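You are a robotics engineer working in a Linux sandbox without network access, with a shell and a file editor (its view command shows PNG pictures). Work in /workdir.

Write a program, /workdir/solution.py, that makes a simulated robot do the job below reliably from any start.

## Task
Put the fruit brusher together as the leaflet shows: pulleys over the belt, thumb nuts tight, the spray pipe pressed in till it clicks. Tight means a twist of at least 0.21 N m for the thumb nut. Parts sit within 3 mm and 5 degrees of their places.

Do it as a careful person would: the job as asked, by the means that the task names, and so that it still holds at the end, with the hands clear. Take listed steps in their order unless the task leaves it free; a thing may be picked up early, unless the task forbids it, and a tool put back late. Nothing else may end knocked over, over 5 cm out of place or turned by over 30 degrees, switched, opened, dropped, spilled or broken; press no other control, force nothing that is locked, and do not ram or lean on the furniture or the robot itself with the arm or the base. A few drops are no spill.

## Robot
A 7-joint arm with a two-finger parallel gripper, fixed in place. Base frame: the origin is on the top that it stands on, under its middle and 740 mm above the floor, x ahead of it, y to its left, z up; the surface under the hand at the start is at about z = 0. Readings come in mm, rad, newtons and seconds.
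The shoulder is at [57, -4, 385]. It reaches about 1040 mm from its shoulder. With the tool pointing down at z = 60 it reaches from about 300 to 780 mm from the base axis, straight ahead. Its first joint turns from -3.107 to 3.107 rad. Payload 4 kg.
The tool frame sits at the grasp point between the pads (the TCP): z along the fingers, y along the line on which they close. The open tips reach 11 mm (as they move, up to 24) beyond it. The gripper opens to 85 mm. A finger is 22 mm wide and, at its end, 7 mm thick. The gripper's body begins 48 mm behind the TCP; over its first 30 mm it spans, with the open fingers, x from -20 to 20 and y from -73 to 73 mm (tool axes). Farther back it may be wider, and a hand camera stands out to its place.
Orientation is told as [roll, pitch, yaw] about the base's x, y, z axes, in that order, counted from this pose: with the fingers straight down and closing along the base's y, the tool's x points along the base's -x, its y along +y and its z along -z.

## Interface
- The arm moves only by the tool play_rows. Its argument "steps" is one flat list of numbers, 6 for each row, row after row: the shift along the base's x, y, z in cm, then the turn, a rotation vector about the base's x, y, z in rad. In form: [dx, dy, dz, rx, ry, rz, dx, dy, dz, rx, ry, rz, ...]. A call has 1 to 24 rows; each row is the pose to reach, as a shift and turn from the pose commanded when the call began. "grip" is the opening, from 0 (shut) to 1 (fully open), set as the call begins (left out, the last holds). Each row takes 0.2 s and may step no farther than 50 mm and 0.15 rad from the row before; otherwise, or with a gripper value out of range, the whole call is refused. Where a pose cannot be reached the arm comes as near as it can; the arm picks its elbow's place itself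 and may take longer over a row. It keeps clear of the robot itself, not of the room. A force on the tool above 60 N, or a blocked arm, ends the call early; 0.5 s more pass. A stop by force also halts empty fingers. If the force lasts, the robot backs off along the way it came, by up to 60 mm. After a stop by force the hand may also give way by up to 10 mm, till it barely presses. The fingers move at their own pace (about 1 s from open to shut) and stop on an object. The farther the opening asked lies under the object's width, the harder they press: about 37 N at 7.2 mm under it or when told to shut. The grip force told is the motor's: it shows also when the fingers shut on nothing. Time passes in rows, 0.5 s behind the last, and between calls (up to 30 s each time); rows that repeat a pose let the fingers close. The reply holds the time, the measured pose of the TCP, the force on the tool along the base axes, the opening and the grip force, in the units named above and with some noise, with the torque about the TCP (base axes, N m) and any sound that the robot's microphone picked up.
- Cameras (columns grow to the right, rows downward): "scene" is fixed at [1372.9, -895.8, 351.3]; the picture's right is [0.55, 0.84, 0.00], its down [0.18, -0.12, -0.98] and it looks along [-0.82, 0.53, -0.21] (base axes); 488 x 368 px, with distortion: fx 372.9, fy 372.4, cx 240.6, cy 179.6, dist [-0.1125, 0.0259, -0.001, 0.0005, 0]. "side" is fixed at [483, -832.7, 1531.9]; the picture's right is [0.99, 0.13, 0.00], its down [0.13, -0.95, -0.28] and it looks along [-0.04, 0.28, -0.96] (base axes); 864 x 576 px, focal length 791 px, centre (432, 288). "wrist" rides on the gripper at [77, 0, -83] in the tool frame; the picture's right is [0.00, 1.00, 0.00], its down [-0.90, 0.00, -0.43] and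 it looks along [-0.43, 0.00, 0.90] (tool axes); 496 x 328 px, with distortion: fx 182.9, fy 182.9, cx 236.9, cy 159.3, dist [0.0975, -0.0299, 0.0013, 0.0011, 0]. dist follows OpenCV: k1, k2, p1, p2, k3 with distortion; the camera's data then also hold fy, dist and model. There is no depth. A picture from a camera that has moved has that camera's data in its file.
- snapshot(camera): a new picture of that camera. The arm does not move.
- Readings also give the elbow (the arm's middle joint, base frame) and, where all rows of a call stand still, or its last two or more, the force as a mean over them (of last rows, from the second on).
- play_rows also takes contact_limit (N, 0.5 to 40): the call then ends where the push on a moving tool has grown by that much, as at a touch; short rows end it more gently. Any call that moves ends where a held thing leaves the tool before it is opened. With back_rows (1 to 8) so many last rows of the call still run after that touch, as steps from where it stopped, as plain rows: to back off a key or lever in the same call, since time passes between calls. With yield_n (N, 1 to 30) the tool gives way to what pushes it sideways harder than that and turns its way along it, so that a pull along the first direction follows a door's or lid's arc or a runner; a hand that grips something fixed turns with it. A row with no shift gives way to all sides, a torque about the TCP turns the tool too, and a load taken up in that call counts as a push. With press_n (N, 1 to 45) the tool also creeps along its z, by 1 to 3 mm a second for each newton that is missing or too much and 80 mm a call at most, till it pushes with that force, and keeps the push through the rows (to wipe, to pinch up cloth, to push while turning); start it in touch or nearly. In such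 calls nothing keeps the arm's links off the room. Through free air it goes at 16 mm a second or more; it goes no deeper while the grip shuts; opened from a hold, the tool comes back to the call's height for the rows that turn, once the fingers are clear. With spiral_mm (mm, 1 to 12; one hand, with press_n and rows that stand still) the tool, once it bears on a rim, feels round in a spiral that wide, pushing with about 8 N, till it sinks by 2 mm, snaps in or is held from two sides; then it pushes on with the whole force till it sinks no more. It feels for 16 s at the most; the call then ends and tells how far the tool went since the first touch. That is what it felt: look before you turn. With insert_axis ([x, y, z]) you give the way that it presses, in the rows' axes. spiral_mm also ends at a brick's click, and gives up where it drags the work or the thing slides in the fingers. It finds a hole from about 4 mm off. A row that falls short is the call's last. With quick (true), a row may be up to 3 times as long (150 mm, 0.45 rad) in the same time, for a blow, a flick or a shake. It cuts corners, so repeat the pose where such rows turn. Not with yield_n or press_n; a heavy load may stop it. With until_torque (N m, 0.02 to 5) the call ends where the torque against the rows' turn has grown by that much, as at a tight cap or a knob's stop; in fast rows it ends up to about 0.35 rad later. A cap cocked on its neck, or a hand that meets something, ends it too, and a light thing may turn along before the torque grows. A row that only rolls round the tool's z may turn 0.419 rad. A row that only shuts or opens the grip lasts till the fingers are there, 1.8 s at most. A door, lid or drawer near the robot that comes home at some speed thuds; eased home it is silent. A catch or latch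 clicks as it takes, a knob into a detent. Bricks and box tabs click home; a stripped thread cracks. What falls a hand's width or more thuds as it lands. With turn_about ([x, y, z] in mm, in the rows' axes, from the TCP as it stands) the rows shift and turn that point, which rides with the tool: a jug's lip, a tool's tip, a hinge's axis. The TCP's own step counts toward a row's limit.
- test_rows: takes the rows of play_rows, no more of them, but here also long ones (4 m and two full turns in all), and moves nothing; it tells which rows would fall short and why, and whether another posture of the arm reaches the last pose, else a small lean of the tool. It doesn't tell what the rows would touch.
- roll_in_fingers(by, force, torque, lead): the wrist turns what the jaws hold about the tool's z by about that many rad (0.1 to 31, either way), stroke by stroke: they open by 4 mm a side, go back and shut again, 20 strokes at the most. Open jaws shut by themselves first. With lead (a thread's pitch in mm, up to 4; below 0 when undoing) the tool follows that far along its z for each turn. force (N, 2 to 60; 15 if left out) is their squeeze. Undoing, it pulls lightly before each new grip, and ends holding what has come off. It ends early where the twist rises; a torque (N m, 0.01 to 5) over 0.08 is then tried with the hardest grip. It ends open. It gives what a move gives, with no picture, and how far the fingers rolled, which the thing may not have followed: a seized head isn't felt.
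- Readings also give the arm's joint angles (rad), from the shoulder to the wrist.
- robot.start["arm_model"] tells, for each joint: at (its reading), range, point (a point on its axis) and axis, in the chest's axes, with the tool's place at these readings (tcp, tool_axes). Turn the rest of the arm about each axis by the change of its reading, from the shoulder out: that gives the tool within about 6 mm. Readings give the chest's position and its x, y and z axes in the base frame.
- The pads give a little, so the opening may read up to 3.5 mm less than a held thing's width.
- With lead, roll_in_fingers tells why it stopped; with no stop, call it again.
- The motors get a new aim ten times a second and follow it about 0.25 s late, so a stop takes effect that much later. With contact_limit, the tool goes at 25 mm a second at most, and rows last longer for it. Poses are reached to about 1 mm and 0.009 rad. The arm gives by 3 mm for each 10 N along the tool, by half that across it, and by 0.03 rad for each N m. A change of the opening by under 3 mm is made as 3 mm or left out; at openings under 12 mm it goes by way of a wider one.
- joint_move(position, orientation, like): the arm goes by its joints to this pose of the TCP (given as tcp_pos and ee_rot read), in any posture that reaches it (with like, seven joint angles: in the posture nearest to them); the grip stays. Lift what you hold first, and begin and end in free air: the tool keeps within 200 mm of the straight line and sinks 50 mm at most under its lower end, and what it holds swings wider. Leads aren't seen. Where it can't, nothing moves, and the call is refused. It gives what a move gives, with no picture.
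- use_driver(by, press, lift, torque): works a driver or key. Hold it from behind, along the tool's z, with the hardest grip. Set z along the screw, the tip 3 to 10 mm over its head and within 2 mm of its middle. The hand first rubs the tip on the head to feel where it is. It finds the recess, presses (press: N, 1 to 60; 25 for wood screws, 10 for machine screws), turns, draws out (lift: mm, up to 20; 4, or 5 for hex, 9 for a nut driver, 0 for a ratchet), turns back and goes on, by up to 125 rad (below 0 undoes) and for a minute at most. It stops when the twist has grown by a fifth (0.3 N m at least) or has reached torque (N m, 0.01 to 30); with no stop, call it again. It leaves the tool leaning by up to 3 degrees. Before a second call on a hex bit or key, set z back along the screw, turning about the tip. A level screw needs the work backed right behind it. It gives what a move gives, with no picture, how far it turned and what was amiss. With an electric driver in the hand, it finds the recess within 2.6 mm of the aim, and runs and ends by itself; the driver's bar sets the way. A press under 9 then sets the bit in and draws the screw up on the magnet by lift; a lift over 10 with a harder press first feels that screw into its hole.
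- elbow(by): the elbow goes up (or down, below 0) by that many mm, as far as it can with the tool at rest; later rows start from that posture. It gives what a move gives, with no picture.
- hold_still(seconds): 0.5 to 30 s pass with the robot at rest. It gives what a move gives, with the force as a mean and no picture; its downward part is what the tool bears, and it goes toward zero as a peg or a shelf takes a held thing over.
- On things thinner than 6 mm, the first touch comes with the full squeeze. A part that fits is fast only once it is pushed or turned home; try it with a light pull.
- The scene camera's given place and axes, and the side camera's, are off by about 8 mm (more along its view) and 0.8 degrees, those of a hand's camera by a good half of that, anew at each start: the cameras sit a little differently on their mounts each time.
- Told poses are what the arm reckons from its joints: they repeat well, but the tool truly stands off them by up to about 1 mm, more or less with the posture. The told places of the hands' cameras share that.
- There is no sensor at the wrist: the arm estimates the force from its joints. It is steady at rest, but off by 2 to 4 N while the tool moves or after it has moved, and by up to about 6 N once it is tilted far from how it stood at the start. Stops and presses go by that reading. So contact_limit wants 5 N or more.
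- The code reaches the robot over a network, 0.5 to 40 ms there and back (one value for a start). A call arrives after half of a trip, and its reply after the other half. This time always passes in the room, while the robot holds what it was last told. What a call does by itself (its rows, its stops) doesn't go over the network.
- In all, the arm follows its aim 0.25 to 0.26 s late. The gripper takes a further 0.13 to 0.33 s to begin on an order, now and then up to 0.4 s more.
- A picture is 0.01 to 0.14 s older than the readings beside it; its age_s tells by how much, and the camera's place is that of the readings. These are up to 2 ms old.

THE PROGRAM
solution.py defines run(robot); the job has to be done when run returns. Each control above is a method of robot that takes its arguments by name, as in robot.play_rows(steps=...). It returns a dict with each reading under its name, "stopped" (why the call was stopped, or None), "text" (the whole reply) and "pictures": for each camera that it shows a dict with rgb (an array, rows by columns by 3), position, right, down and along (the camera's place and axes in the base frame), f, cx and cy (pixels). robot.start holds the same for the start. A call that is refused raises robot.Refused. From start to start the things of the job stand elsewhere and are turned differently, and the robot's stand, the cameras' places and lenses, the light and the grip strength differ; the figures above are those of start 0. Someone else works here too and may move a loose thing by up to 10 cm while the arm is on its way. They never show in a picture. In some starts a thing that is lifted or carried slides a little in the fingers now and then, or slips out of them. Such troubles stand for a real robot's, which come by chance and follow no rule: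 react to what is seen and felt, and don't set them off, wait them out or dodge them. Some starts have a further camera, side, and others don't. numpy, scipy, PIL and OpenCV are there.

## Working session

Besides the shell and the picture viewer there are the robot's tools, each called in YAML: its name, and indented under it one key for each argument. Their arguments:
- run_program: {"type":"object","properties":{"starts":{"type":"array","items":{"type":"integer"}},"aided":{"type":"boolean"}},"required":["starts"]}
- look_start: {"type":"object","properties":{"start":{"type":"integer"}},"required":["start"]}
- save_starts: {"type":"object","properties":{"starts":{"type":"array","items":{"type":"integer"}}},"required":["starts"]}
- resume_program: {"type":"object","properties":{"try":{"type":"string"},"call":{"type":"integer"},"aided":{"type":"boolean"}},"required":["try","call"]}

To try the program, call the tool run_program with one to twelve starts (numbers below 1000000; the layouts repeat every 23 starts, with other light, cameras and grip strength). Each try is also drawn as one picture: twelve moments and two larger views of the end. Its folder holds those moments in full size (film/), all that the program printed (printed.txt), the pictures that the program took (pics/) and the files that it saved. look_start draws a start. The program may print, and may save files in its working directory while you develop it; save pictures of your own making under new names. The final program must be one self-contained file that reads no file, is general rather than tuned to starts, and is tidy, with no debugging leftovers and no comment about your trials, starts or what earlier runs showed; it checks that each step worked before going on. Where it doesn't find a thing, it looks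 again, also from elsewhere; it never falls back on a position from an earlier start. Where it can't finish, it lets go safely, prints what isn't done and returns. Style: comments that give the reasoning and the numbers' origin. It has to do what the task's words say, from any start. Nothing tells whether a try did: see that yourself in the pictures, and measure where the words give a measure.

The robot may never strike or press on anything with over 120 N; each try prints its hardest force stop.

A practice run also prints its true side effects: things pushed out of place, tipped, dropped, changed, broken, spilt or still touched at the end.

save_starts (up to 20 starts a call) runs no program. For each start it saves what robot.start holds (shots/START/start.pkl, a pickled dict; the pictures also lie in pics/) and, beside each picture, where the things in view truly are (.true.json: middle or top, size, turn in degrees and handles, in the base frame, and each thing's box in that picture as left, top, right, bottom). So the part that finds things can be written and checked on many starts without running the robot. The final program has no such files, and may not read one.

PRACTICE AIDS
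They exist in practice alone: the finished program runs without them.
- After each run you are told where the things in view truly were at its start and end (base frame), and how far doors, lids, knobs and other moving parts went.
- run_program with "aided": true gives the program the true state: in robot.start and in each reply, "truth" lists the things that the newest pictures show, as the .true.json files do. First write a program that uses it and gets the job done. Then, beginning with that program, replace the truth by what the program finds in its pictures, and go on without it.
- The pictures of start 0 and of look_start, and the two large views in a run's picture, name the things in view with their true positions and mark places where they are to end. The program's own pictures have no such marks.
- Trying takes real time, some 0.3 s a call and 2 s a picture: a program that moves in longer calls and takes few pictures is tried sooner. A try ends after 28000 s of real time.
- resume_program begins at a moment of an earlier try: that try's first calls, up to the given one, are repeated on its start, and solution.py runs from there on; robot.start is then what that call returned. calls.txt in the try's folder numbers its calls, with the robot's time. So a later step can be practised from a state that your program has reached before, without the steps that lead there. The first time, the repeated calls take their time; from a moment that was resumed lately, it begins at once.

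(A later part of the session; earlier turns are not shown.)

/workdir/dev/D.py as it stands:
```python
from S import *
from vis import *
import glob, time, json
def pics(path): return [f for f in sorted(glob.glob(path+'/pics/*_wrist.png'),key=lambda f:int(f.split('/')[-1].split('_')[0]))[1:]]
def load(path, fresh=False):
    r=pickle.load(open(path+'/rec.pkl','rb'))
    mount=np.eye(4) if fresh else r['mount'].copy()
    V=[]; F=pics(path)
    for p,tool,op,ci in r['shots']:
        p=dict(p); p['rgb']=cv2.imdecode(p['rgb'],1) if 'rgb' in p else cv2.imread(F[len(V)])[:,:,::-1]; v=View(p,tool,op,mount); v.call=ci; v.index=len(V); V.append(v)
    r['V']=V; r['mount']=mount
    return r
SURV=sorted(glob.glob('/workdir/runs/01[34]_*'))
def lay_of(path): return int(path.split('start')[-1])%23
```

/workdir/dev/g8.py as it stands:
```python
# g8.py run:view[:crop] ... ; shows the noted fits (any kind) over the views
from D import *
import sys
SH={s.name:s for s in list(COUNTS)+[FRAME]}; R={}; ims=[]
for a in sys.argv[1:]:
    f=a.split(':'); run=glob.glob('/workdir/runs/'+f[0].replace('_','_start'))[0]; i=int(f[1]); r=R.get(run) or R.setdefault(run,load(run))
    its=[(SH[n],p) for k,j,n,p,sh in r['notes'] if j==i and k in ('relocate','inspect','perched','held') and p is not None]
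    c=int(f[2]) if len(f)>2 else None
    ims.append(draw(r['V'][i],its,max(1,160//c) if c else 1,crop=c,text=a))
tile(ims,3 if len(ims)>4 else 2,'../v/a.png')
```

run_program:
  starts: [474,691,692,694,695,697,698,700,701,706,707,711]

```text
start 474: the program ran to its end; ended at 634 s after 344 calls; force stops 0; side effects: none; picture: runs/043_start474/film.png
truly, at the start (base frame, mm): bearing block middle [601.0, 269.0, 15.0], turned -36.0 degrees; bearing block middle [637.0, -52.0, 15.0], turned -129.0 degrees; bearing block middle [759.0, 224.0, 15.0], turned -131.0 degrees; bearing block middle [702.0, 28.0, 15.0], turned -137.0 degrees; bearing block middle [940.0, 367.0, 15.0], turned -150.0 degrees; bearing block middle [655.0, 240.0, 15.0], turned 80.0 degrees; bearing block middle [781.0, 161.0, 15.0], turned -171.0 degrees; bearing block middle [623.0, 316.0, 15.0], turned 124.0 degrees; brush roller middle [333.0, -122.0, 33.0], turned 36.0 degrees; brush roller middle [206.0, -214.0, 33.0], turned 36.0 degrees; sponge roller middle [396.0, -77.0, 33.0], turned 36.0 degrees; sponge roller middle [270.0, -168.0, 33.0], turned 36.0 degrees; clamp bar middle [727.0, -39.0, 8.0], turned -144.0 degrees; clamp bar middle [913.0, 208.0, 8.0], turned -141.0 degrees; thumb nut middle [561.0, -118.0, 12.0], turned 142.0 degrees; thumb nut middle [473.0, -268.0, 12.0], turned -155.0 degrees
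truly, at the end (base frame, mm): bearing block middle [523.0, 169.0, 60.0], turned 45.0 degrees; bearing block middle [564.0, 210.0, 60.0], turned -135.0 degrees; bearing block middle [684.0, 89.0, 60.0], turned -135.0 degrees; bearing block middle [602.0, 8.0, 60.0], turned 45.0 degrees; bearing block middle [561.0, -33.0, 60.0], turned -135.0 degrees; bearing block middle [481.0, 128.0, 60.0], turned 45.0 degrees; bearing block middle [643.0, 48.0, 60.0], turned -135.0 degrees; bearing block middle [440.0, 86.0, 60.0], turned -135.0 degrees; brush roller middle [534.0, 75.0, 65.0], turned 45.0 degrees; brush roller middle [494.0, 33.0, 65.0], turned 45.0 degrees; sponge roller middle [576.0, 116.0, 65.0], turned 45.0 degrees; sponge roller middle [617.0, 157.0, 65.0], turned 45.0 degrees; clamp bar middle [679.0, 31.0, 10.0], turned -137.0 degrees; clamp bar middle [502.0, 148.0, 83.0], turned -135.0 degrees; thumb nut middle [561.0, -118.0, 12.0], turned 142.0 degrees; thumb nut middle [473.0, -268.0, 12.0], turned -155.0 degrees
Stopped: no clamp bar can be found and reached
Not fitted: spray pipe (1 of 1), clamp bar (1 of 2), thumb nut (2 of 2)

start 691: the program ran to its end; ended at 939 s after 341 calls; force stops 0; side effects: none; picture: runs/043_start691/film.png
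truly, at the start (base frame, mm): bearing block middle [583.0, 310.0, 15.0], turned -65.0 degrees; bearing block middle [671.0, 10.0, 15.0], turned -152.0 degrees; bearing block middle [790.0, 19.0, 15.0], turned 159.0 degrees; bearing block middle [723.0, 326.0, 15.0], turned -125.0 degrees; bearing block middle [805.0, 200.0, 15.0], turned -176.0 degrees; bearing block middle [707.0, 173.0, 15.0], turned 138.0 degrees; bearing block middle [664.0, 390.0, 15.0], turned 57.0 degrees; bearing block middle [667.0, 315.0, 15.0], turned 166.0 degrees; brush roller middle [336.0, -128.0, 33.0], turned 50.0 degrees; brush roller middle [236.0, -248.0, 33.0], turned 50.0 degrees; sponge roller middle [385.0, -68.0, 33.0], turned 50.0 degrees; sponge roller middle [286.0, -188.0, 33.0], turned 50.0 degrees; clamp bar middle [665.0, -57.0, 8.0], turned 47.0 degrees; clamp bar middle [858.0, 160.0, 8.0], turned -133.0 degrees; thumb nut middle [759.0, -34.0, 12.0], turned 32.0 degrees; thumb nut middle [512.0, -217.0, 12.0], turned -168.0 degrees
truly, at the end (base frame, mm): bearing block middle [564.0, 210.0, 60.0], turned -135.0 degrees; bearing block middle [560.0, -34.0, 60.0], turned 44.0 degrees; bearing block middle [441.0, 87.0, 60.0], turned -136.0 degrees; bearing block middle [643.0, 49.0, 60.0], turned -135.0 degrees; bearing block middle [601.0, 8.0, 60.0], turned -135.0 degrees; bearing block middle [684.0, 90.0, 60.0], turned -135.0 degrees; bearing block middle [482.0, 128.0, 60.0], turned 45.0 degrees; bearing block middle [523.0, 169.0, 60.0], turned -135.0 degrees; brush roller middle [493.0, 34.0, 65.0], turned 45.0 degrees; brush roller middle [533.0, 75.0, 65.0], turned 45.0 degrees; sponge roller middle [576.0, 116.0, 65.0], turned 45.0 degrees; sponge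 roller middle [616.0, 157.0, 65.0], turned 45.0 degrees; clamp bar middle [502.0, 148.0, 83.0], turned 45.0 degrees; clamp bar middle [622.0, 28.0, 83.0], turned -135.0 degrees; thumb nut middle [502.0, 148.0, 102.0], turned -14.0 degrees; thumb nut middle [622.0, 28.0, 102.0], turned 175.0 degrees
The fruit brusher is put together.

start 692: the program ran to its end; ended at 990 s after 368 calls; force stops 0; side effects: none; picture: runs/043_start692/film.png
truly, at the start (base frame, mm): bearing block middle [584.0, 306.0, 15.0], turned 98.0 degrees; bearing block middle [537.0, 268.0, 15.0], turned -74.0 degrees; bearing block middle [515.0, 329.0, 15.0], turned -150.0 degrees; bearing block middle [659.0, 189.0, 15.0], turned 111.0 degrees; bearing block middle [852.0, 430.0, 15.0], turned 17.0 degrees; bearing block middle [815.0, 172.0, 15.0], turned -60.0 degrees; bearing block middle [372.0, 193.0, 15.0], turned -88.0 degrees; bearing block middle [620.0, 240.0, 15.0], turned 27.0 degrees; brush roller middle [324.0, -174.0, 33.0], turned 43.0 degrees; brush roller middle [211.0, -280.0, 33.0], turned 43.0 degrees; sponge roller middle [381.0, -120.0, 33.0], turned 43.0 degrees; sponge roller middle [268.0, -227.0, 33.0], turned 43.0 degrees; clamp bar middle [643.0, -13.0, 8.0], turned -124.0 degrees; clamp bar middle [719.0, 304.0, 8.0], turned -42.0 degrees; thumb nut middle [226.0, 29.0, 12.0], turned -55.0 degrees; thumb nut middle [525.0, -120.0, 12.0], turned 178.0 degrees
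truly, at the end (base frame, mm): bearing block middle [369.0, 87.0, 60.0], turned 45.0 degrees; bearing block middle [451.0, 169.0, 60.0], turned -135.0 degrees; bearing block middle [411.0, 128.0, 60.0], turned -135.0 degrees; bearing block middle [572.0, 49.0, 60.0], turned -135.0 degrees; bearing block middle [490.0, -34.0, 60.0], turned 45.0 degrees; bearing block middle [531.0, 8.0, 60.0], turned -135.0 degrees; bearing block middle [492.0, 210.0, 60.0], turned -135.0 degrees; bearing block middle [614.0, 90.0, 60.0], turned 45.0 degrees; brush roller middle [422.0, 34.0, 65.0], turned 45.0 degrees; brush roller middle [464.0, 75.0, 65.0], turned 45.0 degrees; sponge roller middle [545.0, 157.0, 65.0], turned 45.0 degrees; sponge roller middle [504.0, 117.0, 65.0], turned 45.0 degrees; clamp bar middle [431.0, 148.0, 83.0], turned -135.0 degrees; clamp bar middle [551.0, 28.0, 83.0], turned 45.0 degrees; thumb nut middle [431.0, 148.0, 102.0], turned -54.0 degrees; thumb nut middle [552.0, 28.0, 102.0], turned 177.0 degrees
The fruit brusher is put together.

start 694: the program ran to its end; ended at 917 s after 318 calls; force stops 0; side effects: none; picture: runs/043_start694/film.png
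truly, at the start (base frame, mm): bearing block middle [634.0, 285.0, 15.0], turned 119.0 degrees; bearing block middle [780.0, 224.0, 15.0], turned -152.0 degrees; bearing block middle [715.0, 284.0, 15.0], turned 18.0 degrees; bearing block middle [720.0, 17.0, 15.0], turned 54.0 degrees; bearing block middle [439.0, 297.0, 15.0], turned 131.0 degrees; bearing block middle [851.0, 144.0, 15.0], turned 110.0 degrees; bearing block middle [681.0, 229.0, 15.0], turned 153.0 degrees; bearing block middle [603.0, 326.0, 15.0], turned 75.0 degrees; brush roller middle [283.0, -113.0, 33.0], turned 51.0 degrees; brush roller middle [184.0, -234.0, 33.0], turned 51.0 degrees; sponge roller middle [333.0, -53.0, 33.0], turned 51.0 degrees; sponge roller middle [233.0, -174.0, 33.0], turned 51.0 degrees; clamp bar middle [542.0, -65.0, 8.0], turned -136.0 degrees; clamp bar middle [743.0, 116.0, 8.0], turned 43.0 degrees; thumb nut middle [520.0, -175.0, 12.0], turned 130.0 degrees; thumb nut middle [411.0, -214.0, 12.0], turned 55.0 degrees
truly, at the end (base frame, mm): bearing block middle [411.0, 128.0, 60.0], turned -135.0 degrees; bearing block middle [531.0, 7.0, 60.0], turned -135.0 degrees; bearing block middle [572.0, 49.0, 60.0], turned 46.0 degrees; bearing block middle [370.0, 87.0, 60.0], turned 45.0 degrees; bearing block middle [493.0, 210.0, 60.0], turned -135.0 degrees; bearing block middle [490.0, -34.0, 60.0], turned -135.0 degrees; bearing block middle [613.0, 90.0, 60.0], turned -134.0 degrees; bearing block middle [451.0, 169.0, 60.0], turned 46.0 degrees; brush roller middle [423.0, 34.0, 65.0], turned 45.0 degrees; brush roller middle [465.0, 73.0, 65.0], turned 45.0 degrees; sponge roller middle [545.0, 157.0, 65.0], turned 46.0 degrees; sponge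 roller middle [504.0, 116.0, 65.0], turned 46.0 degrees; clamp bar middle [551.0, 28.0, 83.0], turned -135.0 degrees; clamp bar middle [431.0, 148.0, 83.0], turned 45.0 degrees; thumb nut middle [431.0, 148.0, 102.0], turned 120.0 degrees; thumb nut middle [552.0, 28.0, 102.0], turned 32.0 degrees
The fruit brusher is put together.

start 695: the program ran to its end; ended at 925 s after 338 calls; force stops 0; side effects: none; picture: runs/043_start695/film.png
truly, at the start (base frame, mm): bearing block middle [637.0, 149.0, 15.0], turned -139.0 degrees; bearing block middle [694.0, 82.0, 15.0], turned -34.0 degrees; bearing block middle [831.0, 47.0, 15.0], turned 44.0 degrees; bearing block middle [780.0, 229.0, 15.0], turned 114.0 degrees; bearing block middle [655.0, 216.0, 15.0], turned 159.0 degrees; bearing block middle [661.0, -138.0, 15.0], turned -150.0 degrees; bearing block middle [424.0, 172.0, 15.0], turned -14.0 degrees; bearing block middle [563.0, 279.0, 15.0], turned 52.0 degrees; brush roller middle [226.0, -149.0, 33.0], turned 34.0 degrees; brush roller middle [96.0, -236.0, 33.0], turned 34.0 degrees; sponge roller middle [291.0, -106.0, 33.0], turned 34.0 degrees; sponge roller middle [161.0, -192.0, 33.0], turned 34.0 degrees; clamp bar middle [594.0, -127.0, 8.0], turned 47.0 degrees; clamp bar middle [771.0, 64.0, 8.0], turned 46.0 degrees; thumb nut middle [296.0, -366.0, 12.0], turned -16.0 degrees; thumb nut middle [421.0, -260.0, 12.0], turned 161.0 degrees
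truly, at the end (base frame, mm): bearing block middle [411.0, 57.0, 60.0], turned -135.0 degrees; bearing block middle [572.0, -22.0, 60.0], turned 45.0 degrees; bearing block middle [531.0, -64.0, 60.0], turned 45.0 degrees; bearing block middle [490.0, -104.0, 60.0], turned -135.0 degrees; bearing block middle [613.0, 18.0, 60.0], turned -135.0 degrees; bearing block middle [370.0, 16.0, 60.0], turned -135.0 degrees; bearing block middle [492.0, 139.0, 60.0], turned 45.0 degrees; bearing block middle [452.0, 98.0, 60.0], turned 45.0 degrees; brush roller middle [465.0, 3.0, 65.0], turned 45.0 degrees; brush roller middle [422.0, -37.0, 65.0], turned 45.0 degrees; sponge roller middle [505.0, 46.0, 65.0], turned 45.0 degrees; sponge roller middle [545.0, 85.0, 65.0], turned 45.0 degrees; clamp bar middle [432.0, 78.0, 83.0], turned 45.0 degrees; clamp bar middle [551.0, -42.0, 83.0], turned 45.0 degrees; thumb nut middle [552.0, -43.0, 102.0], turned -5.0 degrees; thumb nut middle [431.0, 78.0, 102.0], turned 176.0 degrees
The fruit brusher is put together.

start 697: the program ran to its end; ended at 955 s after 350 calls; force stops 0; side effects: none; picture: runs/043_start697/film.png
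truly, at the start (base frame, mm): bearing block middle [735.0, 220.0, 15.0], turned -176.0 degrees; bearing block middle [775.0, 33.0, 15.0], turned 157.0 degrees; bearing block middle [655.0, 368.0, 15.0], turned 15.0 degrees; bearing block middle [503.0, 380.0, 15.0], turned 58.0 degrees; bearing block middle [717.0, 471.0, 15.0], turned -26.0 degrees; bearing block middle [729.0, 374.0, 15.0], turned 168.0 degrees; bearing block middle [426.0, 276.0, 15.0], turned 143.0 degrees; bearing block middle [630.0, 297.0, 15.0], turned 109.0 degrees; brush roller middle [379.0, -93.0, 33.0], turned 40.0 degrees; brush roller middle [260.0, -194.0, 33.0], turned 40.0 degrees; sponge roller middle [438.0, -43.0, 33.0], turned 40.0 degrees; sponge roller middle [320.0, -144.0, 33.0], turned 40.0 degrees; clamp bar middle [637.0, 27.0, 8.0], turned 48.0 degrees; clamp bar middle [848.0, 181.0, 8.0], turned 32.0 degrees; thumb nut middle [394.0, -289.0, 12.0], turned 78.0 degrees; thumb nut middle [546.0, -162.0, 12.0], turned 171.0 degrees
truly, at the end (base frame, mm): bearing block middle [684.0, 160.0, 60.0], turned -135.0 degrees; bearing block middle [643.0, 119.0, 60.0], turned -135.0 degrees; bearing block middle [441.0, 157.0, 60.0], turned 45.0 degrees; bearing block middle [523.0, 240.0, 60.0], turned 45.0 degrees; bearing block middle [561.0, 37.0, 60.0], turned -135.0 degrees; bearing block middle [602.0, 78.0, 60.0], turned -135.0 degrees; bearing block middle [564.0, 280.0, 60.0], turned -135.0 degrees; bearing block middle [481.0, 199.0, 60.0], turned 45.0 degrees; brush roller middle [493.0, 105.0, 65.0], turned 45.0 degrees; brush roller middle [534.0, 147.0, 65.0], turned 45.0 degrees; sponge roller middle [575.0, 187.0, 65.0], turned 45.0 degrees; sponge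 roller middle [617.0, 227.0, 65.0], turned 45.0 degrees; clamp bar middle [502.0, 219.0, 83.0], turned 45.0 degrees; clamp bar middle [622.0, 99.0, 83.0], turned 45.0 degrees; thumb nut middle [622.0, 99.0, 102.0], turned 86.0 degrees; thumb nut middle [502.0, 219.0, 102.0], turned -138.0 degrees
The fruit brusher is put together.

start 698: the program ran to its end; ended at 877 s after 308 calls; force stops 0; side effects: none; picture: runs/043_start698/film.png
truly, at the start (base frame, mm): bearing block middle [591.0, 201.0, 15.0], turned 175.0 degrees; bearing block middle [592.0, 285.0, 15.0], turned -107.0 degrees; bearing block middle [834.0, 47.0, 15.0], turned 56.0 degrees; bearing block middle [692.0, 0.0, 15.0], turned 88.0 degrees; bearing block middle [635.0, 225.0, 15.0], turned 150.0 degrees; bearing block middle [601.0, 360.0, 15.0], turned 113.0 degrees; bearing block middle [459.0, 211.0, 15.0], turned 154.0 degrees; bearing block middle [945.0, 225.0, 15.0], turned -77.0 degrees; brush roller middle [247.0, -184.0, 33.0], turned 56.0 degrees; brush roller middle [159.0, -313.0, 33.0], turned 56.0 degrees; sponge roller middle [290.0, -119.0, 33.0], turned 56.0 degrees; sponge roller middle [203.0, -248.0, 33.0], turned 56.0 degrees; clamp bar middle [584.0, -112.0, 8.0], turned 57.0 degrees; clamp bar middle [733.0, 143.0, 8.0], turned -10.0 degrees; thumb nut middle [391.0, -283.0, 12.0], turned -175.0 degrees; thumb nut middle [695.0, -112.0, 12.0], turned 64.0 degrees
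truly, at the end (base frame, mm): bearing block middle [452.0, 99.0, 60.0], turned -135.0 degrees; bearing block middle [411.0, 58.0, 60.0], turned -135.0 degrees; bearing block middle [531.0, -63.0, 60.0], turned 45.0 degrees; bearing block middle [614.0, 19.0, 60.0], turned 45.0 degrees; bearing block middle [370.0, 17.0, 60.0], turned -135.0 degrees; bearing block middle [572.0, -22.0, 60.0], turned 45.0 degrees; bearing block middle [493.0, 140.0, 60.0], turned -135.0 degrees; bearing block middle [490.0, -104.0, 60.0], turned -135.0 degrees; brush roller middle [464.0, 5.0, 65.0], turned 45.0 degrees; brush roller middle [423.0, -37.0, 65.0], turned 45.0 degrees; sponge roller middle [546.0, 87.0, 65.0], turned 45.0 degrees; sponge roller middle [504.0, 46.0, 65.0], turned 45.0 degrees; clamp bar middle [432.0, 78.0, 83.0], turned 45.0 degrees; clamp bar middle [552.0, -42.0, 83.0], turned 45.0 degrees; thumb nut middle [552.0, -42.0, 102.0], turned -139.0 degrees; thumb nut middle [431.0, 78.0, 102.0], turned 39.0 degrees
The fruit brusher is put together.

start 700: the program ran to its end; ended at 892 s after 304 calls; force stops 0; side effects: none; picture: runs/043_start700/film.png
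truly, at the start (base frame, mm): bearing block middle [666.0, 276.0, 15.0], turned 87.0 degrees; bearing block middle [542.0, 286.0, 15.0], turned 26.0 degrees; bearing block middle [696.0, 356.0, 15.0], turned -83.0 degrees; bearing block middle [940.0, 147.0, 15.0], turned 54.0 degrees; bearing block middle [823.0, 275.0, 15.0], turned -179.0 degrees; bearing block middle [686.0, 228.0, 15.0], turned -91.0 degrees; bearing block middle [623.0, 322.0, 15.0], turned 3.0 degrees; bearing block middle [431.0, 199.0, 15.0], turned 107.0 degrees; brush roller middle [328.0, -101.0, 33.0], turned 36.0 degrees; brush roller middle [202.0, -194.0, 33.0], turned 36.0 degrees; sponge roller middle [391.0, -55.0, 33.0], turned 36.0 degrees; sponge roller middle [265.0, -148.0, 33.0], turned 36.0 degrees; clamp bar middle [683.0, -41.0, 8.0], turned 50.0 degrees; clamp bar middle [792.0, 110.0, 8.0], turned 140.0 degrees; thumb nut middle [526.0, -144.0, 12.0], turned -71.0 degrees; thumb nut middle [462.0, -196.0, 12.0], turned 4.0 degrees
truly, at the end (base frame, mm): bearing block middle [440.0, 87.0, 60.0], turned 45.0 degrees; bearing block middle [523.0, 169.0, 60.0], turned 45.0 degrees; bearing block middle [643.0, 49.0, 60.0], turned -135.0 degrees; bearing block middle [560.0, -33.0, 60.0], turned 45.0 degrees; bearing block middle [601.0, 8.0, 60.0], turned -135.0 degrees; bearing block middle [683.0, 89.0, 60.0], turned -135.0 degrees; bearing block middle [481.0, 128.0, 60.0], turned 45.0 degrees; bearing block middle [564.0, 210.0, 60.0], turned 45.0 degrees; brush roller middle [493.0, 34.0, 65.0], turned 45.0 degrees; brush roller middle [535.0, 74.0, 65.0], turned 45.0 degrees; sponge roller middle [575.0, 116.0, 65.0], turned 45.0 degrees; sponge roller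 middle [615.0, 157.0, 65.0], turned 45.0 degrees; clamp bar middle [502.0, 148.0, 83.0], turned -135.0 degrees; clamp bar middle [622.0, 29.0, 83.0], turned -135.0 degrees; thumb nut middle [502.0, 148.0, 102.0], turned -92.0 degrees; thumb nut middle [622.0, 28.0, 102.0], turned -8.0 degrees
The fruit brusher is put together.

start 701: the program ran to its end; ended at 936 s after 334 calls; force stops 0; side effects: none; picture: runs/043_start701/film.png
truly, at the start (base frame, mm): bearing block middle [763.0, -142.0, 15.0], turned 60.0 degrees; bearing block middle [600.0, -145.0, 15.0], turned 112.0 degrees; bearing block middle [794.0, -279.0, 15.0], turned -99.0 degrees; bearing block middle [734.0, -365.0, 15.0], turned -5.0 degrees; bearing block middle [701.0, -217.0, 15.0], turned 135.0 degrees; bearing block middle [584.0, -81.0, 15.0], turned 155.0 degrees; bearing block middle [716.0, -81.0, 15.0], turned -135.0 degrees; bearing block middle [481.0, -88.0, 15.0], turned -154.0 degrees; brush roller middle [173.0, -238.0, 33.0], turned 5.0 degrees; brush roller middle [17.0, -251.0, 33.0], turned 5.0 degrees; sponge roller middle [250.0, -231.0, 33.0], turned 5.0 degrees; sponge roller middle [95.0, -244.0, 33.0], turned 5.0 degrees; clamp bar middle [450.0, -392.0, 8.0], turned 15.0 degrees; clamp bar middle [687.0, -464.0, 8.0], turned 7.0 degrees; thumb nut middle [483.0, -476.0, 12.0], turned -6.0 degrees; thumb nut middle [84.0, -405.0, 12.0], turned 149.0 degrees
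truly, at the end (base frame, mm): bearing block middle [547.0, -320.0, 60.0], turned 0.0 degrees; bearing block middle [431.0, -321.0, 60.0], turned -180.0 degrees; bearing block middle [373.0, -320.0, 60.0], turned 0.0 degrees; bearing block middle [489.0, -320.0, 60.0], turned 0.0 degrees; bearing block middle [373.0, -150.0, 60.0], turned -180.0 degrees; bearing block middle [489.0, -150.0, 60.0], turned 180.0 degrees; bearing block middle [431.0, -150.0, 60.0], turned -180.0 degrees; bearing block middle [547.0, -150.0, 60.0], turned -180.0 degrees; brush roller middle [431.0, -225.0, 65.0], turned 0.0 degrees; brush roller middle [373.0, -224.0, 65.0], turned 0.0 degrees; sponge roller middle [547.0, -225.0, 65.0], turned 0.0 degrees; sponge roller middle [489.0, -226.0, 65.0], turned 0.0 degrees; clamp bar middle [460.0, -150.0, 83.0], turned 0.0 degrees; clamp bar middle [459.0, -320.0, 83.0], turned 0.0 degrees; thumb nut middle [460.0, -150.0, 102.0], turned -2.0 degrees; thumb nut middle [460.0, -320.0, 102.0], turned 165.0 degrees
The fruit brusher is put together.

start 706: the program ran to its end; ended at 1002 s after 379 calls; force stops 0; side effects: none; picture: runs/043_start706/film.png
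truly, at the start (base frame, mm): bearing block middle [649.0, 271.0, 15.0], turned -2.0 degrees; bearing block middle [567.0, 210.0, 15.0], turned 54.0 degrees; bearing block middle [401.0, 298.0, 15.0], turned -80.0 degrees; bearing block middle [583.0, 359.0, 15.0], turned 108.0 degrees; bearing block middle [555.0, 270.0, 15.0], turned -14.0 degrees; bearing block middle [661.0, 218.0, 15.0], turned 37.0 degrees; bearing block middle [819.0, 240.0, 15.0], turned 137.0 degrees; bearing block middle [617.0, 14.0, 15.0], turned -17.0 degrees; brush roller middle [225.0, -113.0, 33.0], turned 43.0 degrees; brush roller middle [111.0, -220.0, 33.0], turned 43.0 degrees; sponge roller middle [282.0, -60.0, 33.0], turned 43.0 degrees; sponge roller middle [168.0, -167.0, 33.0], turned 43.0 degrees; clamp bar middle [482.0, -99.0, 8.0], turned 38.0 degrees; clamp bar middle [706.0, 146.0, 8.0], turned 45.0 degrees; thumb nut middle [361.0, -211.0, 12.0], turned -110.0 degrees; thumb nut middle [364.0, -294.0, 12.0], turned -178.0 degrees
truly, at the end (base frame, mm): bearing block middle [419.0, -34.0, 60.0], turned 45.0 degrees; bearing block middle [543.0, 90.0, 60.0], turned 46.0 degrees; bearing block middle [422.0, 210.0, 60.0], turned -135.0 degrees; bearing block middle [501.0, 49.0, 60.0], turned 46.0 degrees; bearing block middle [340.0, 128.0, 60.0], turned 44.0 degrees; bearing block middle [460.0, 7.0, 60.0], turned 45.0 degrees; bearing block middle [299.0, 87.0, 60.0], turned -135.0 degrees; bearing block middle [381.0, 169.0, 60.0], turned 45.0 degrees; brush roller middle [393.0, 73.0, 65.0], turned 45.0 degrees; brush roller middle [352.0, 33.0, 65.0], turned 45.0 degrees; sponge roller middle [434.0, 116.0, 65.0], turned 45.0 degrees; sponge roller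 middle [475.0, 157.0, 65.0], turned 45.0 degrees; clamp bar middle [360.0, 148.0, 83.0], turned 45.0 degrees; clamp bar middle [482.0, 28.0, 83.0], turned 45.0 degrees; thumb nut middle [481.0, 28.0, 102.0], turned -93.0 degrees; thumb nut middle [361.0, 148.0, 102.0], turned -94.0 degrees
The fruit brusher is put together.

start 707: the program ran to its end; ended at 900 s after 318 calls; force stops 0; side effects: none; picture: runs/043_start707/film.png
truly, at the start (base frame, mm): bearing block middle [672.0, 409.0, 15.0], turned 132.0 degrees; bearing block middle [638.0, 182.0, 15.0], turned -143.0 degrees; bearing block middle [689.0, 208.0, 15.0], turned 150.0 degrees; bearing block middle [594.0, 223.0, 15.0], turned -126.0 degrees; bearing block middle [555.0, 168.0, 15.0], turned -176.0 degrees; bearing block middle [396.0, 127.0, 15.0], turned 53.0 degrees; bearing block middle [703.0, 23.0, 15.0], turned 2.0 degrees; bearing block middle [595.0, 353.0, 15.0], turned -80.0 degrees; brush roller middle [208.0, -158.0, 33.0], turned 44.0 degrees; brush roller middle [96.0, -268.0, 33.0], turned 44.0 degrees; sponge roller middle [263.0, -104.0, 33.0], turned 44.0 degrees; sponge roller middle [152.0, -213.0, 33.0], turned 44.0 degrees; clamp bar middle [635.0, -116.0, 8.0], turned -142.0 degrees; clamp bar middle [836.0, 79.0, 8.0], turned -132.0 degrees; thumb nut middle [414.0, -205.0, 12.0], turned 85.0 degrees; thumb nut middle [633.0, -27.0, 12.0], turned 37.0 degrees
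truly, at the end (base frame, mm): bearing block middle [531.0, -63.0, 60.0], turned -135.0 degrees; bearing block middle [410.0, 57.0, 60.0], turned -135.0 degrees; bearing block middle [572.0, -22.0, 60.0], turned -135.0 degrees; bearing block middle [451.0, 98.0, 60.0], turned -135.0 degrees; bearing block middle [492.0, 139.0, 60.0], turned -134.0 degrees; bearing block middle [490.0, -104.0, 60.0], turned -135.0 degrees; bearing block middle [613.0, 19.0, 60.0], turned 46.0 degrees; bearing block middle [369.0, 16.0, 60.0], turned -135.0 degrees; brush roller middle [423.0, -38.0, 65.0], turned 45.0 degrees; brush roller middle [464.0, 4.0, 65.0], turned 45.0 degrees; sponge roller middle [505.0, 45.0, 65.0], turned 45.0 degrees; sponge roller middle [546.0, 86.0, 65.0], turned 46.0 degrees; clamp bar middle [432.0, 78.0, 83.0], turned -135.0 degrees; clamp bar middle [551.0, -42.0, 83.0], turned -135.0 degrees; thumb nut middle [552.0, -43.0, 102.0], turned 84.0 degrees; thumb nut middle [431.0, 78.0, 102.0], turned 42.0 degrees
The fruit brusher is put together.

start 711: the program ran to its end; ended at 1053 s after 373 calls; force stops 0; side effects: none; picture: runs/043_start711/film.png
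truly, at the start (base frame, mm): bearing block middle [521.0, 283.0, 15.0], turned 22.0 degrees; bearing block middle [784.0, 410.0, 15.0], turned -112.0 degrees; bearing block middle [902.0, 328.0, 15.0], turned -35.0 degrees; bearing block middle [717.0, 44.0, 15.0], turned 89.0 degrees; bearing block middle [700.0, 197.0, 15.0], turned -80.0 degrees; bearing block middle [816.0, 485.0, 15.0], turned 4.0 degrees; bearing block middle [668.0, 250.0, 15.0], turned 144.0 degrees; bearing block middle [559.0, 314.0, 15.0], turned 45.0 degrees; brush roller middle [305.0, -112.0, 33.0], turned 47.0 degrees; brush roller middle [199.0, -226.0, 33.0], turned 47.0 degrees; sponge roller middle [358.0, -55.0, 33.0], turned 47.0 degrees; sponge roller middle [252.0, -169.0, 33.0], turned 47.0 degrees; clamp bar middle [681.0, -56.0, 8.0], turned 47.0 degrees; clamp bar middle [876.0, 104.0, 8.0], turned -144.0 degrees; thumb nut middle [675.0, -144.0, 12.0], turned -21.0 degrees; thumb nut middle [601.0, -190.0, 12.0], turned -125.0 degrees
truly, at the end (base frame, mm): bearing block middle [564.0, 211.0, 60.0], turned 45.0 degrees; bearing block middle [643.0, 48.0, 60.0], turned 45.0 degrees; bearing block middle [561.0, -34.0, 60.0], turned 44.0 degrees; bearing block middle [440.0, 87.0, 60.0], turned 45.0 degrees; bearing block middle [684.0, 90.0, 60.0], turned -135.0 degrees; bearing block middle [602.0, 7.0, 60.0], turned 45.0 degrees; bearing block middle [482.0, 128.0, 60.0], turned -135.0 degrees; bearing block middle [523.0, 169.0, 60.0], turned 45.0 degrees; brush roller middle [535.0, 74.0, 65.0], turned 45.0 degrees; brush roller middle [494.0, 34.0, 65.0], turned 44.0 degrees; sponge roller middle [575.0, 116.0, 65.0], turned 45.0 degrees; sponge roller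 middle [632.0, 143.0, 65.0], turned -135.0 degrees; clamp bar middle [502.0, 149.0, 83.0], turned 45.0 degrees; clamp bar middle [622.0, 29.0, 83.0], turned -135.0 degrees; thumb nut middle [502.0, 148.0, 102.0], turned -50.0 degrees; thumb nut middle [622.0, 28.0, 102.0], turned -142.0 degrees
The fruit brusher is put together.
```

```bash
cd /workdir/runs; for d in 043_*; do echo == $d; grep -E "SETBACK|DROP|SLID|STOP|perched|Unsure" $d/log.txt | grep -v "press\b" | cut -c1-170 | head -14; done
```

```text
== 043_start474
105s c62 v21    STOP stopped in row 4: it sank and bears again, or is held from two sides; the commanded pose is now the measured o [515.6 162.8  84.3] [4.1, 0.5, 2.2]
250s c155 v41 SLIDE [822.  347.4 101. ] [  0. -90.   0.   0.   0. -40.]
318s c193 v49 SLIDE [744.  392.1  99.9] [-57.3  69.3   1.1  -0.    0.   40. ]
420s c227 v56   held 0.42 [-0.1 -0.   0.2  0.2 -0.  -0.1] slid 0.62 [-0.1 -1.1  0.4  0.3  0.  -0.2] SLID
472s c249 v61 SETBACK a brush roller lies otherwise than planned
474s c252 v62 SETBACK a brush roller lies otherwise than planned
509s c274 v66    DROP [631.7  67.4 175.7] 0.0 {} stopped in row 6: the held thing left the tool; the commanded pose is now the measured one
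509s c274 v66 SETBACK stopped in row 6: the held thing left the tool; the commanded pose is now the measured one
571s c311 v75 SETBACK no clamp bar can be found and reached
589s c320 v78 SETBACK no clamp bar can be found and reached
604s c328 v81 SETBACK no clamp bar can be found and reached
618s c336 v84 SETBACK no clamp bar can be found and reached
== 043_start691
107s c68 v25 SETBACK the fingers missed a bearing block
358s c208 v56   held 0.54 [-0.4 -0.   0.6  0.4  0.  -0.2] slid 0.74 [-0.4 -1.   0.7  0.5  0.  -0.2] SLID
== 043_start692
183s c116 v33 SETBACK the fingers missed a bearing block
264s c166 v44 SLIDE [766.8 372.1  99.8] [30. 90.  0.  0.  0.  0.]
331s c204 v52 SLIDE [809.2 286.6 100. ] [-30.1 -90.6  -0.2  -0.   -0.    0.3]
511s c297 v71    STOP stopped in row 4: it sank and bears again, or is held from two sides; the commanded pose is now the measured o [551.7  28.6 106.3] [0.2, 0.4, 3.8]
== 043_start694
360s c201 v51   held 0.57 [ 0.7 -0.5 -0.4  0.8 -0.   0.6] slid 0.69 [-0.  -0.8  0.5  0.8  0.   0.2] SLID
415s c232 v57    STOP stopped in row 4: it sank and bears again, or is held from two sides; the commanded pose is now the measured o [430.2 147.5 107.6] [-1.8, -0.7, 2.0]
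== 043_start695
338s c191 v49 SETBACK a sponge roller lies otherwise than planned
342s c194 v50 SETBACK a sponge roller lies otherwise than planned
347s c197 v51 SETBACK a sponge roller lies otherwise than planned
351s c200 v52 SETBACK a sponge roller lies otherwise than planned
382s c224 v63 SETBACK a sponge roller lies otherwise than planned
386s c227 v64 SETBACK a sponge roller lies otherwise than planned
463s c268 v72    STOP stopped in row 4: it sank and bears again, or is held from two sides; the commanded pose is now the measured o [431.2  76.9 107.6] [0.6, 1.5, -2.5]
== 043_start697
81s c46 v17    STOP stopped in row 4: it sank and bears again, or is held from two sides; the commanded pose is now the measured o [563.7 279.8  81.6] [-0.6, 0.2, 0.5]
338s c197 v49    DROP [ 267.1 -202.4  100. ] 18.9 {'contact_limit': 20} stopped in row 13: the held thing left the tool; the commanded pose is now the measured one
338s c197 v49 SETBACK stopped in row 13: the held thing left the tool; the commanded pose is now the measured one
367s c211 v53   held 0.43 [-0.9  0.1 -0.3  0.5 -0.  -0.2] slid 0.59 [-0.7 -0.4 -0.8  1.7 -0.  -0. ] SLID
416s c239 v59   held 0.83 [-0.8 -0.7 -0.9  0.   1.  -0.5] slid 0.94 [-0.9 -0.8 -2.2 -0.3  1.9 -0.6] SLID
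719s c314 v74   held 0.19 [ 0.  -0.3 -0.1  0.  -0.  -0. ] slid 0.85 [ 0.6  0.8  3.1 -0.1  0.2 -0. ] SLID
934s c335 v77   held 0.36 [-0.2 -0.2 -0.1  0.3 -0.2 -0.1] slid 0.51 [-0.  -0.2 -0.1 -1.2  2.5  0.9] SLID
934s c335 v77   held 0.51 [-0.  -0.2 -0.1 -1.2  2.5  0.9] slid 0.79 [ 1.5 -0.8  3.1 -2.9  2.8  1.5] SLID
== 043_start698
88s c54 v21    STOP stopped in row 4: it sank and bears again, or is held from two sides; the commanded pose is now the measured o [492.4 139.5  82.1] [-1.2, -0.5, 1.7]
== 043_start700
217s c141 v38   held 0.40 [ 0.7 -0.4  0.   0.   0.1 -0. ] slid 0.90 [ 0.3 -0.5  0.4 -0.   3.9 -0.1] SLID
== 043_start701
490s c274 v66    STOP stopped in row 4: it sank and bears again, or is held from two sides; the commanded pose is now the measured o [ 459.7 -320.3  107.3] [-1.8, 1.8, 4.
== 043_start706
156s c101 v43 SETBACK a bearing block is not where it was
288s c185 v62   held 0.41 [-0.2  0.8  0.2  0.   0.1 -0. ] slid 0.76 [-0.4  1.  -1.8  0.1 -1.3 -0. ] SLID
395s c235 v73 SETBACK a sponge roller lies otherwise than planned
419s c245 v75   held 0.16 [-0.5 -0.5  0.2  0.1  0.   0.1] slid 0.41 [ 0.8 -1.4  1.  11.5  0.1 -0.2] SLID
419s c245 v75 SETBACK a sponge roller has slid too far in the fingers
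510s c292 v85   held 0.52 [ 0.3 -0.3  0.3  0.  -0.   0. ] slid 0.62 [ 0.4 -1.   0.1  1.2  0.   0.7] SLID
560s c323 v91    STOP stopped in row 4: it sank and bears again, or is held from two sides; the commanded pose is now the measured o [481.8  27.9 107.4] [-0.6, -1.3, 1.8]
== 043_start707
255s c161 v44   held 0.56 [ 0.5  0.2  0.5  0.   0.3 -0. ] slid 0.90 [-0.2  0.4 -2.9  0.1  0.   0. ] SLID
400s c229 v58    DROP [ 635.  -116.    74.4] 0.0 {'contact_limit': 20} stopped in row 10: the held thing left the tool; the commanded pose is now the measured one
400s c229 v58 SETBACK stopped in row 10: the held thing left the tool; the commanded pose is now the measured one
431s c246 v62    STOP stopped in row 4: it sank and bears again, or is held from two sides; the commanded pose is now the measured o [431.2  76.7 107.6] [-0.9, -0.8, 1.3]
== 043_start711
255s c164 v43 SLIDE [786.6 267.2 100.4] [30.  0.  0.  0.  0.  0.]
319s c202 v51 SLIDE [761.5 250.3 100. ] [-30.3   0.8   0.4  -0.    0.    0.1]
370s c215 v54 SETBACK a sponge roller lies otherwise than planned
```

```bash
cd /workdir/runs; grep -n -A45 "PLAN sponge" 043_start711/log.txt | cut -c1-190 | head -70
```

```text
76:334s c212 v53 PLAN sponge roller at [ 258.9 -176.5   32.9] up 1 r269 lean 15>15 w52/70  to [87.  0. 65.] q3 0.3
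77-370s c215 v54   reloc sponge roller 0.72 [  -0.1   -0.3   -0.3   -0.    -0.  -179.8]
78-370s c215 v54 SETBACK a sponge roller lies otherwise than planned
79:370s c215 v54 PLAN sponge roller at [ 259.  -176.8   32.7] up 1 r269 lean 15>15 w52/70  to [87.  0. 65.] q3 0.5
80-401s c218 v55   reloc sponge roller 0.71 [-0.1 -0.1 -0.  -0.  -0.   0. ]
81-418s c225 v56   held 0.61 [-0.2  0.2 -1.4 -0.7 -0.  -0.1] slid 0.66 [-0.2 -0.3 -2.2 -1.4  0.  -0.1] 
82-418s c225 v56   frame 0.83 [ 0.3  0.   0.3  0.1 -0.  -0. ]
83-422s c227 v56   insert 0 [0.8 0.1 0.5] [0.4, -0.9, 4.5] 
84-426s c230 v57   frame 0.83 [0.3 0.1 0.  0.1 0.  0. ]
85-426s c230 v57   inspect 0.80 [ 0.7 -1.1 -0.3 -1.5 -0.  -0.1]
86:426s c230 v57 PLAN sponge roller at [364.6 -61.9  32.7] up 1 r311 lean 0>35 w52/70  to [29.  0. 65.] q3 -0.1
87-443s c234 v58   reloc sponge roller 0.78 [ 0.1 -0.   0.1  0.  -0.  -0. ]
88-456s c240 v59   held 0.72 [-1.2  0.2 -0.1  0.8  0.   0.1] slid 0.44 [-0.8  0.5  2.8  3.5  0.  -0.1] 
89-456s c240 v59   frame 0.92 [-0.4  0.1  0.2  0.  -0.   0. ]
90-459s c242 v59   insert 0 [-0.1  0.3 -0.6] [1.0, 0.1, 2.0] 
91-462s c245 v60   frame 0.82 [-0.5  0.2  0.1  0.  -0.   0. ]
92-462s c245 v60   inspect 0.80 [-0.   0.4  0.1  0.   0.  -0.4]
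93-462s c245 v60 PLAN brush roller at [ 311.8 -119.2   33.1] up 1 r279 lean 0>35 w52/70  to [-29.   0.  65.] q3 0.0
94-484s c248 v61   reloc brush roller 0.73 [-0.   0.9 -0.6 -0.  -0.   0.2]
95-496s c254 v62   held 0.52 [-0.9  0.   0.2  0.1 -0.   0.1] slid 0.53 [-0.7 -0.3  2.9  3.6  0.  -0.1] 
96-496s c254 v62   frame 0.88 [-0.6  0.1 -0.   0.1 -0.   0.1]
97-499s c256 v62   insert 0 [ 1.   0.3 -0.2] [0.2, -0.1, 2.1] 
98-502s c259 v63   frame 0.85 [-0.4  0.2 -0.3  0.   0.   0. ]
99-502s c259 v63   inspect 0.62 [-0.1 -0.4  0.6 -0.3 -0.  -0.2]
100-502s c259 v63 PLAN brush roller at [ 205.7 -233.7   32.6] up 1 r275 lean 0>35 w52/70  to [-87.   0.  65.] q3 0.2
101-507s c262 v64   reloc brush roller 0.65 [0.7 0.4 0.2 0.  0.  0.4]
102-520s c268 v65   held 0.58 [-0.8  0.2  0.   0.5  0.   0.1] slid 0.52 [-0.1 -0.3  4.   4.3  0.  -0.3] 
103-520s c268 v65   frame 0.83 [-0.4  0.4 -0.1  0.   0.  -0. ]
104-523s c270 v65   insert 0 [ 0.3 -0.  -0.1] [1.5, -0.8, 2.8] 
105-526s c273 v66   frame 0.88 [-0.9  0.1  0.1 -0.1  0.1 -0. ]
106-526s c273 v66   inspect 0.76 [ 0.5 -0.7 -0.2  0.3  0.  -0.2]
107-526s c273 v66 PLAN clamp bar at [681.2 -56.8   7.5] up 1 r624 lean 0>0 w20/38  to [ 0. 85. 75.] q3 0.6
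108-532s c276 v67   reloc clamp bar 1.00 [-0.3  0.3  0.3  0.  -0.  -0.2]
109-542s c282 v68   held 0.93 [ 0.5  0.1  0.3 -0.  -0.1  0.1] slid 0.93 [ 0.7  0.1  0.5 -0.  -0.2  0.1] 
110-542s c282 v68   frame 0.88 [ 0.2 -0.2  0.5 -0.1 -0.   0.1]
111-546s c284 v68   insert 0 [-0.3  0.2 -1.8] [0.9, -0.2, -2.5] 
112-549s c287 v69   frame 0.84 [ 0.2 -0.6  0.2 -0.1  0.  -0. ]
113-549s c287 v69   inspect 0.97 [-0.3  0.6 -0.3 -0.3  0.3 -0.3]
114-549s c287 v69 PLAN clamp bar at [875.7 103.2   8.3] up 1 r814 lean 26>26 w20/38  to ('table', array([731.2, 172.8,   3. ])) q3 0.8
115-554s c290 v70   reloc clamp bar 0.96 [ 0.1  0.1 -0.4 -0.  -0.   0.1]
116-566s c296 v71   held 0.93 [-0.1  0.4  0.1  0.  -0.3  0.2] slid 0.94 [-0.4  0.4 -0.9 -0.   1.3  0.2] 
117-573s c301 v72   reloc clamp bar 1.00 [-0.6 -0.3 -0.2  0.  -0.  -0.4]
118-576s c303 v72 PLAN clamp bar at [731.9 172.6   8. ] up 1 r694 lean 0>0 w20/28  to [  0. -85.  75.] q3 -0.0
119-582s c306 v73   reloc clamp bar 1.00 [-0.2 -0.2 -0.4 -0.   0.   0. ]
120-594s c312 v74   held 0.92 [-0.5  0.1 -0.3  0.   0.1  0. ] slid 0.92 [-0.5  0.1 -0.3  0.   0.   0. ] 
121-594s c312 v74   frame 0.72 [ 0.1 -0.6  0.4 -0.   0.  -0. ]
122-598s c314 v74   insert 0 [-0.   0.9 -1.7] [1.5, -1.3, -0.8] 
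123-601s c317 v75   frame 0.88 [-0.5  0.2 -0.1  0.2  0.1  0. ]
124-601s c317 v75   inspect 0.97 [ 0.4  0.1  0.4 -0.1 -0.1  0. ]
125-601s c317 v75 PLAN thumb nut at [ 600.4 -190.4   15. ] up 1 r573 lean 0>0 w29.7/49  to [  0. -85.  91.] q3 -0.2
126-604s c320 v76   reloc thumb nut 0.92 [ 0.3 -0.1 -0.  -0.  -0.  -0.3]
127-614s c326 v77   held 0.90 [ 0.   0.2  0.1 -0.2 -0.1  0. ] slid 0.91 [ 0.1  0.2  0.1 -0.3 -0.3  0. ] 
128-614s c326 v77   frame 0.82 [ 0.2 -0.2 -0.3  0.  -0.1  0.1]
129-617s c328 v77   insert 0 [-0.4 -0.3  1. ] [-3.5, -2.7, 5.1] 
130-617s c331 v77   screw [622.6  27.8 126.7] the twist at the wrist rose to the torque asked for ['fingers rolled: 9.634']
131-811s c334 v78   frame 0.73 [-0.1 -0.2 -0.  -0.1 -0.   0.1]
```

View /workdir/runs/043_start711/film.png

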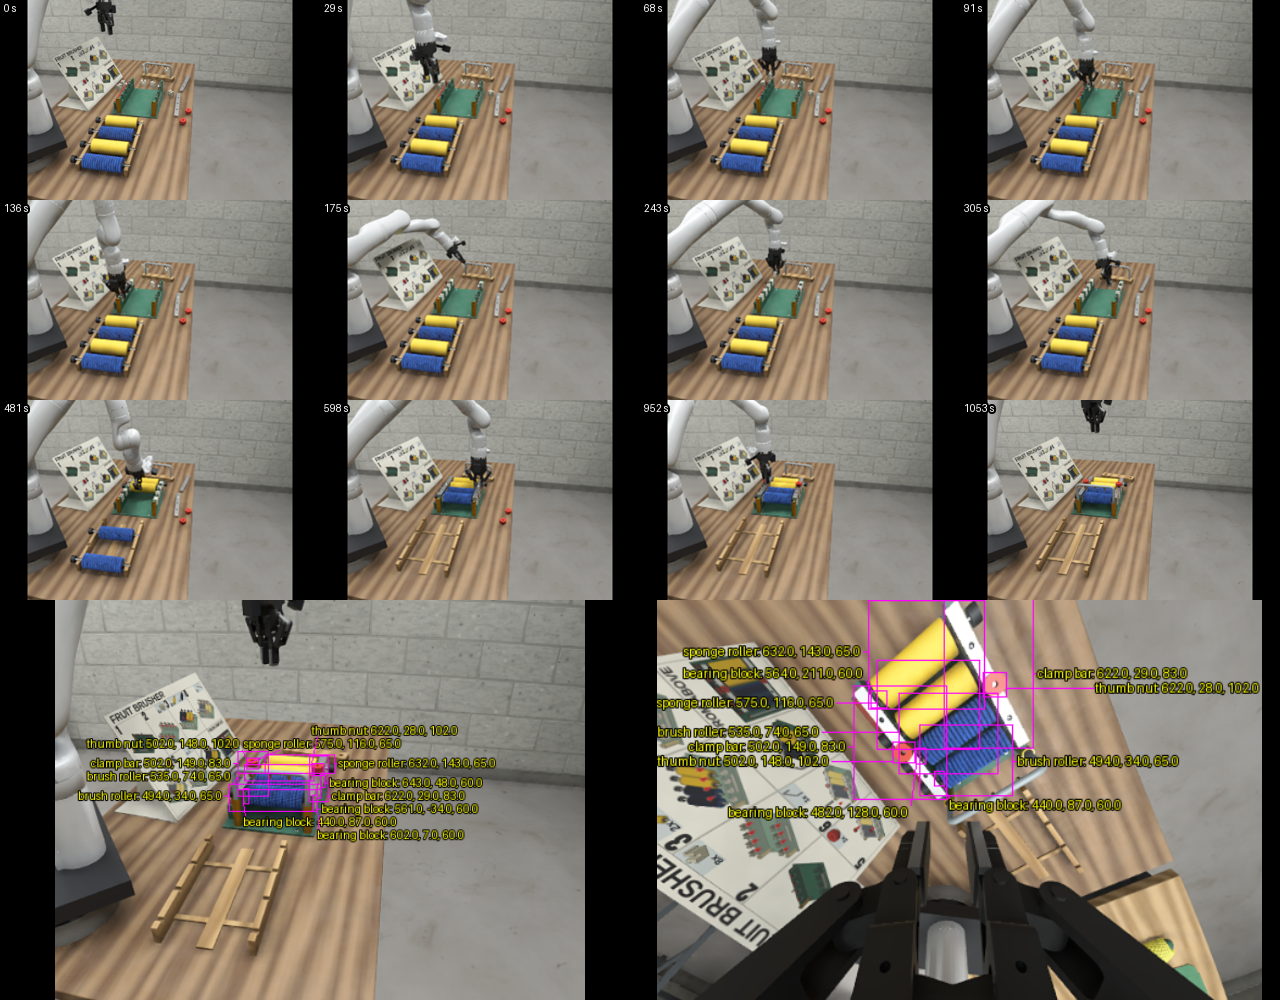

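```bash
cd /workdir/runs; grep -E "reloc (sponge|brush)" 0[12]*/log.txt 043*/log.txt | grep -E "(17[0-9]|180)\.[0-9]? *\]|(17[0-9]|180)\.[0-9]? " | cut -c1-130; cd ../dev; python g8.py 043_711:54 043_711:56 043_711:57 043_695:49 043_695:50 043_695:51 043_474:61 043_474:62 043_706:73
```

```text
020_start317/log.txt:334s c198 v53   reloc brush roller 0.62 [  -0.5   -0.7   -0.4    0.     0.  -179.7]
020_start317/log.txt:413s c220 v58   reloc brush roller 0.69 [ -0.2  -1.2   0.2  -0.    0.  179.8]
020_start321/log.txt:454s c248 v63   reloc brush roller 0.62 [ -0.2  -0.1  -0.5   0.   -0.  179.9]
020_start321/log.txt:539s c285 v71   reloc brush roller 0.69 [  0.3  -0.5  -0.1  -0.    0.  179.9]
022_start474/log.txt:52s c38 v17   reloc brush roller 0.65 [  0.4   9.4  -0.4   0.   -0.  179.8]
022_start474/log.txt:55s c40 v18   reloc sponge roller 0.64 [  -0.4   -3.1   -0.4    0.     0.  -179.9]
022_start474/log.txt:415s c245 v83   reloc brush roller 0.72 [  0.8  -0.6  -0.6   0.   -0.  179.7]
022_start474/log.txt:419s c249 v85   reloc sponge roller 0.65 [  -0.    -3.    -0.4    0.     0.  -179.9]
022_start474/log.txt:483s c299 v110   reloc brush roller 0.44 [  -2.    -1.6    0.2    0.    -0.  -180. ]
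022_start474/log.txt:670s c428 v153   reloc brush roller 0.67 [  0.5   0.2  -0.1   0.   -0.  179.5]
022_start474/log.txt:673s c430 v154   reloc sponge roller 0.63 [ -0.5  -3.1  -0.3  -0.   -0.  179.7]
043_start474/log.txt:472s c249 v61   reloc brush roller 0.59 [  0.2   0.3  -0.3  -7.9  -0.  179.8]
043_start474/log.txt:474s c252 v62   reloc brush roller 0.65 [  0.   -0.6   0.1 -15.7   0.  179.3]
043_start695/log.txt:338s c191 v49   reloc sponge roller 0.78 [ -0.4  -0.3  -0.   -0.   -0.  179.7]
043_start695/log.txt:342s c194 v50   reloc sponge roller 0.72 [  -0.4   -0.4   -0.1   -0.     0.  -179.9]
043_start695/log.txt:347s c197 v51   reloc sponge roller 0.77 [ -0.2  -0.1   0.1   0.   -0.  180. ]
043_start695/log.txt:351s c200 v52   reloc sponge roller 0.74 [  0.   -0.2  -0.1  -0.    0.  179.9]
043_start695/log.txt:382s c224 v63   reloc sponge roller 0.73 [   0.1   -0.1   -0.3    0.     0.  -180. ]
043_start695/log.txt:386s c227 v64   reloc sponge roller 0.77 [ -0.   -0.2  -0.1  -0.    0.  180. ]
043_start706/log.txt:395s c235 v73   reloc sponge roller 0.71 [  0.1  -0.8  -0.4   0.    0.  180. ]
043_start711/log.txt:370s c215 v54   reloc sponge roller 0.72 [  -0.1   -0.3   -0.3   -0.    -0.  -179.8]
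```

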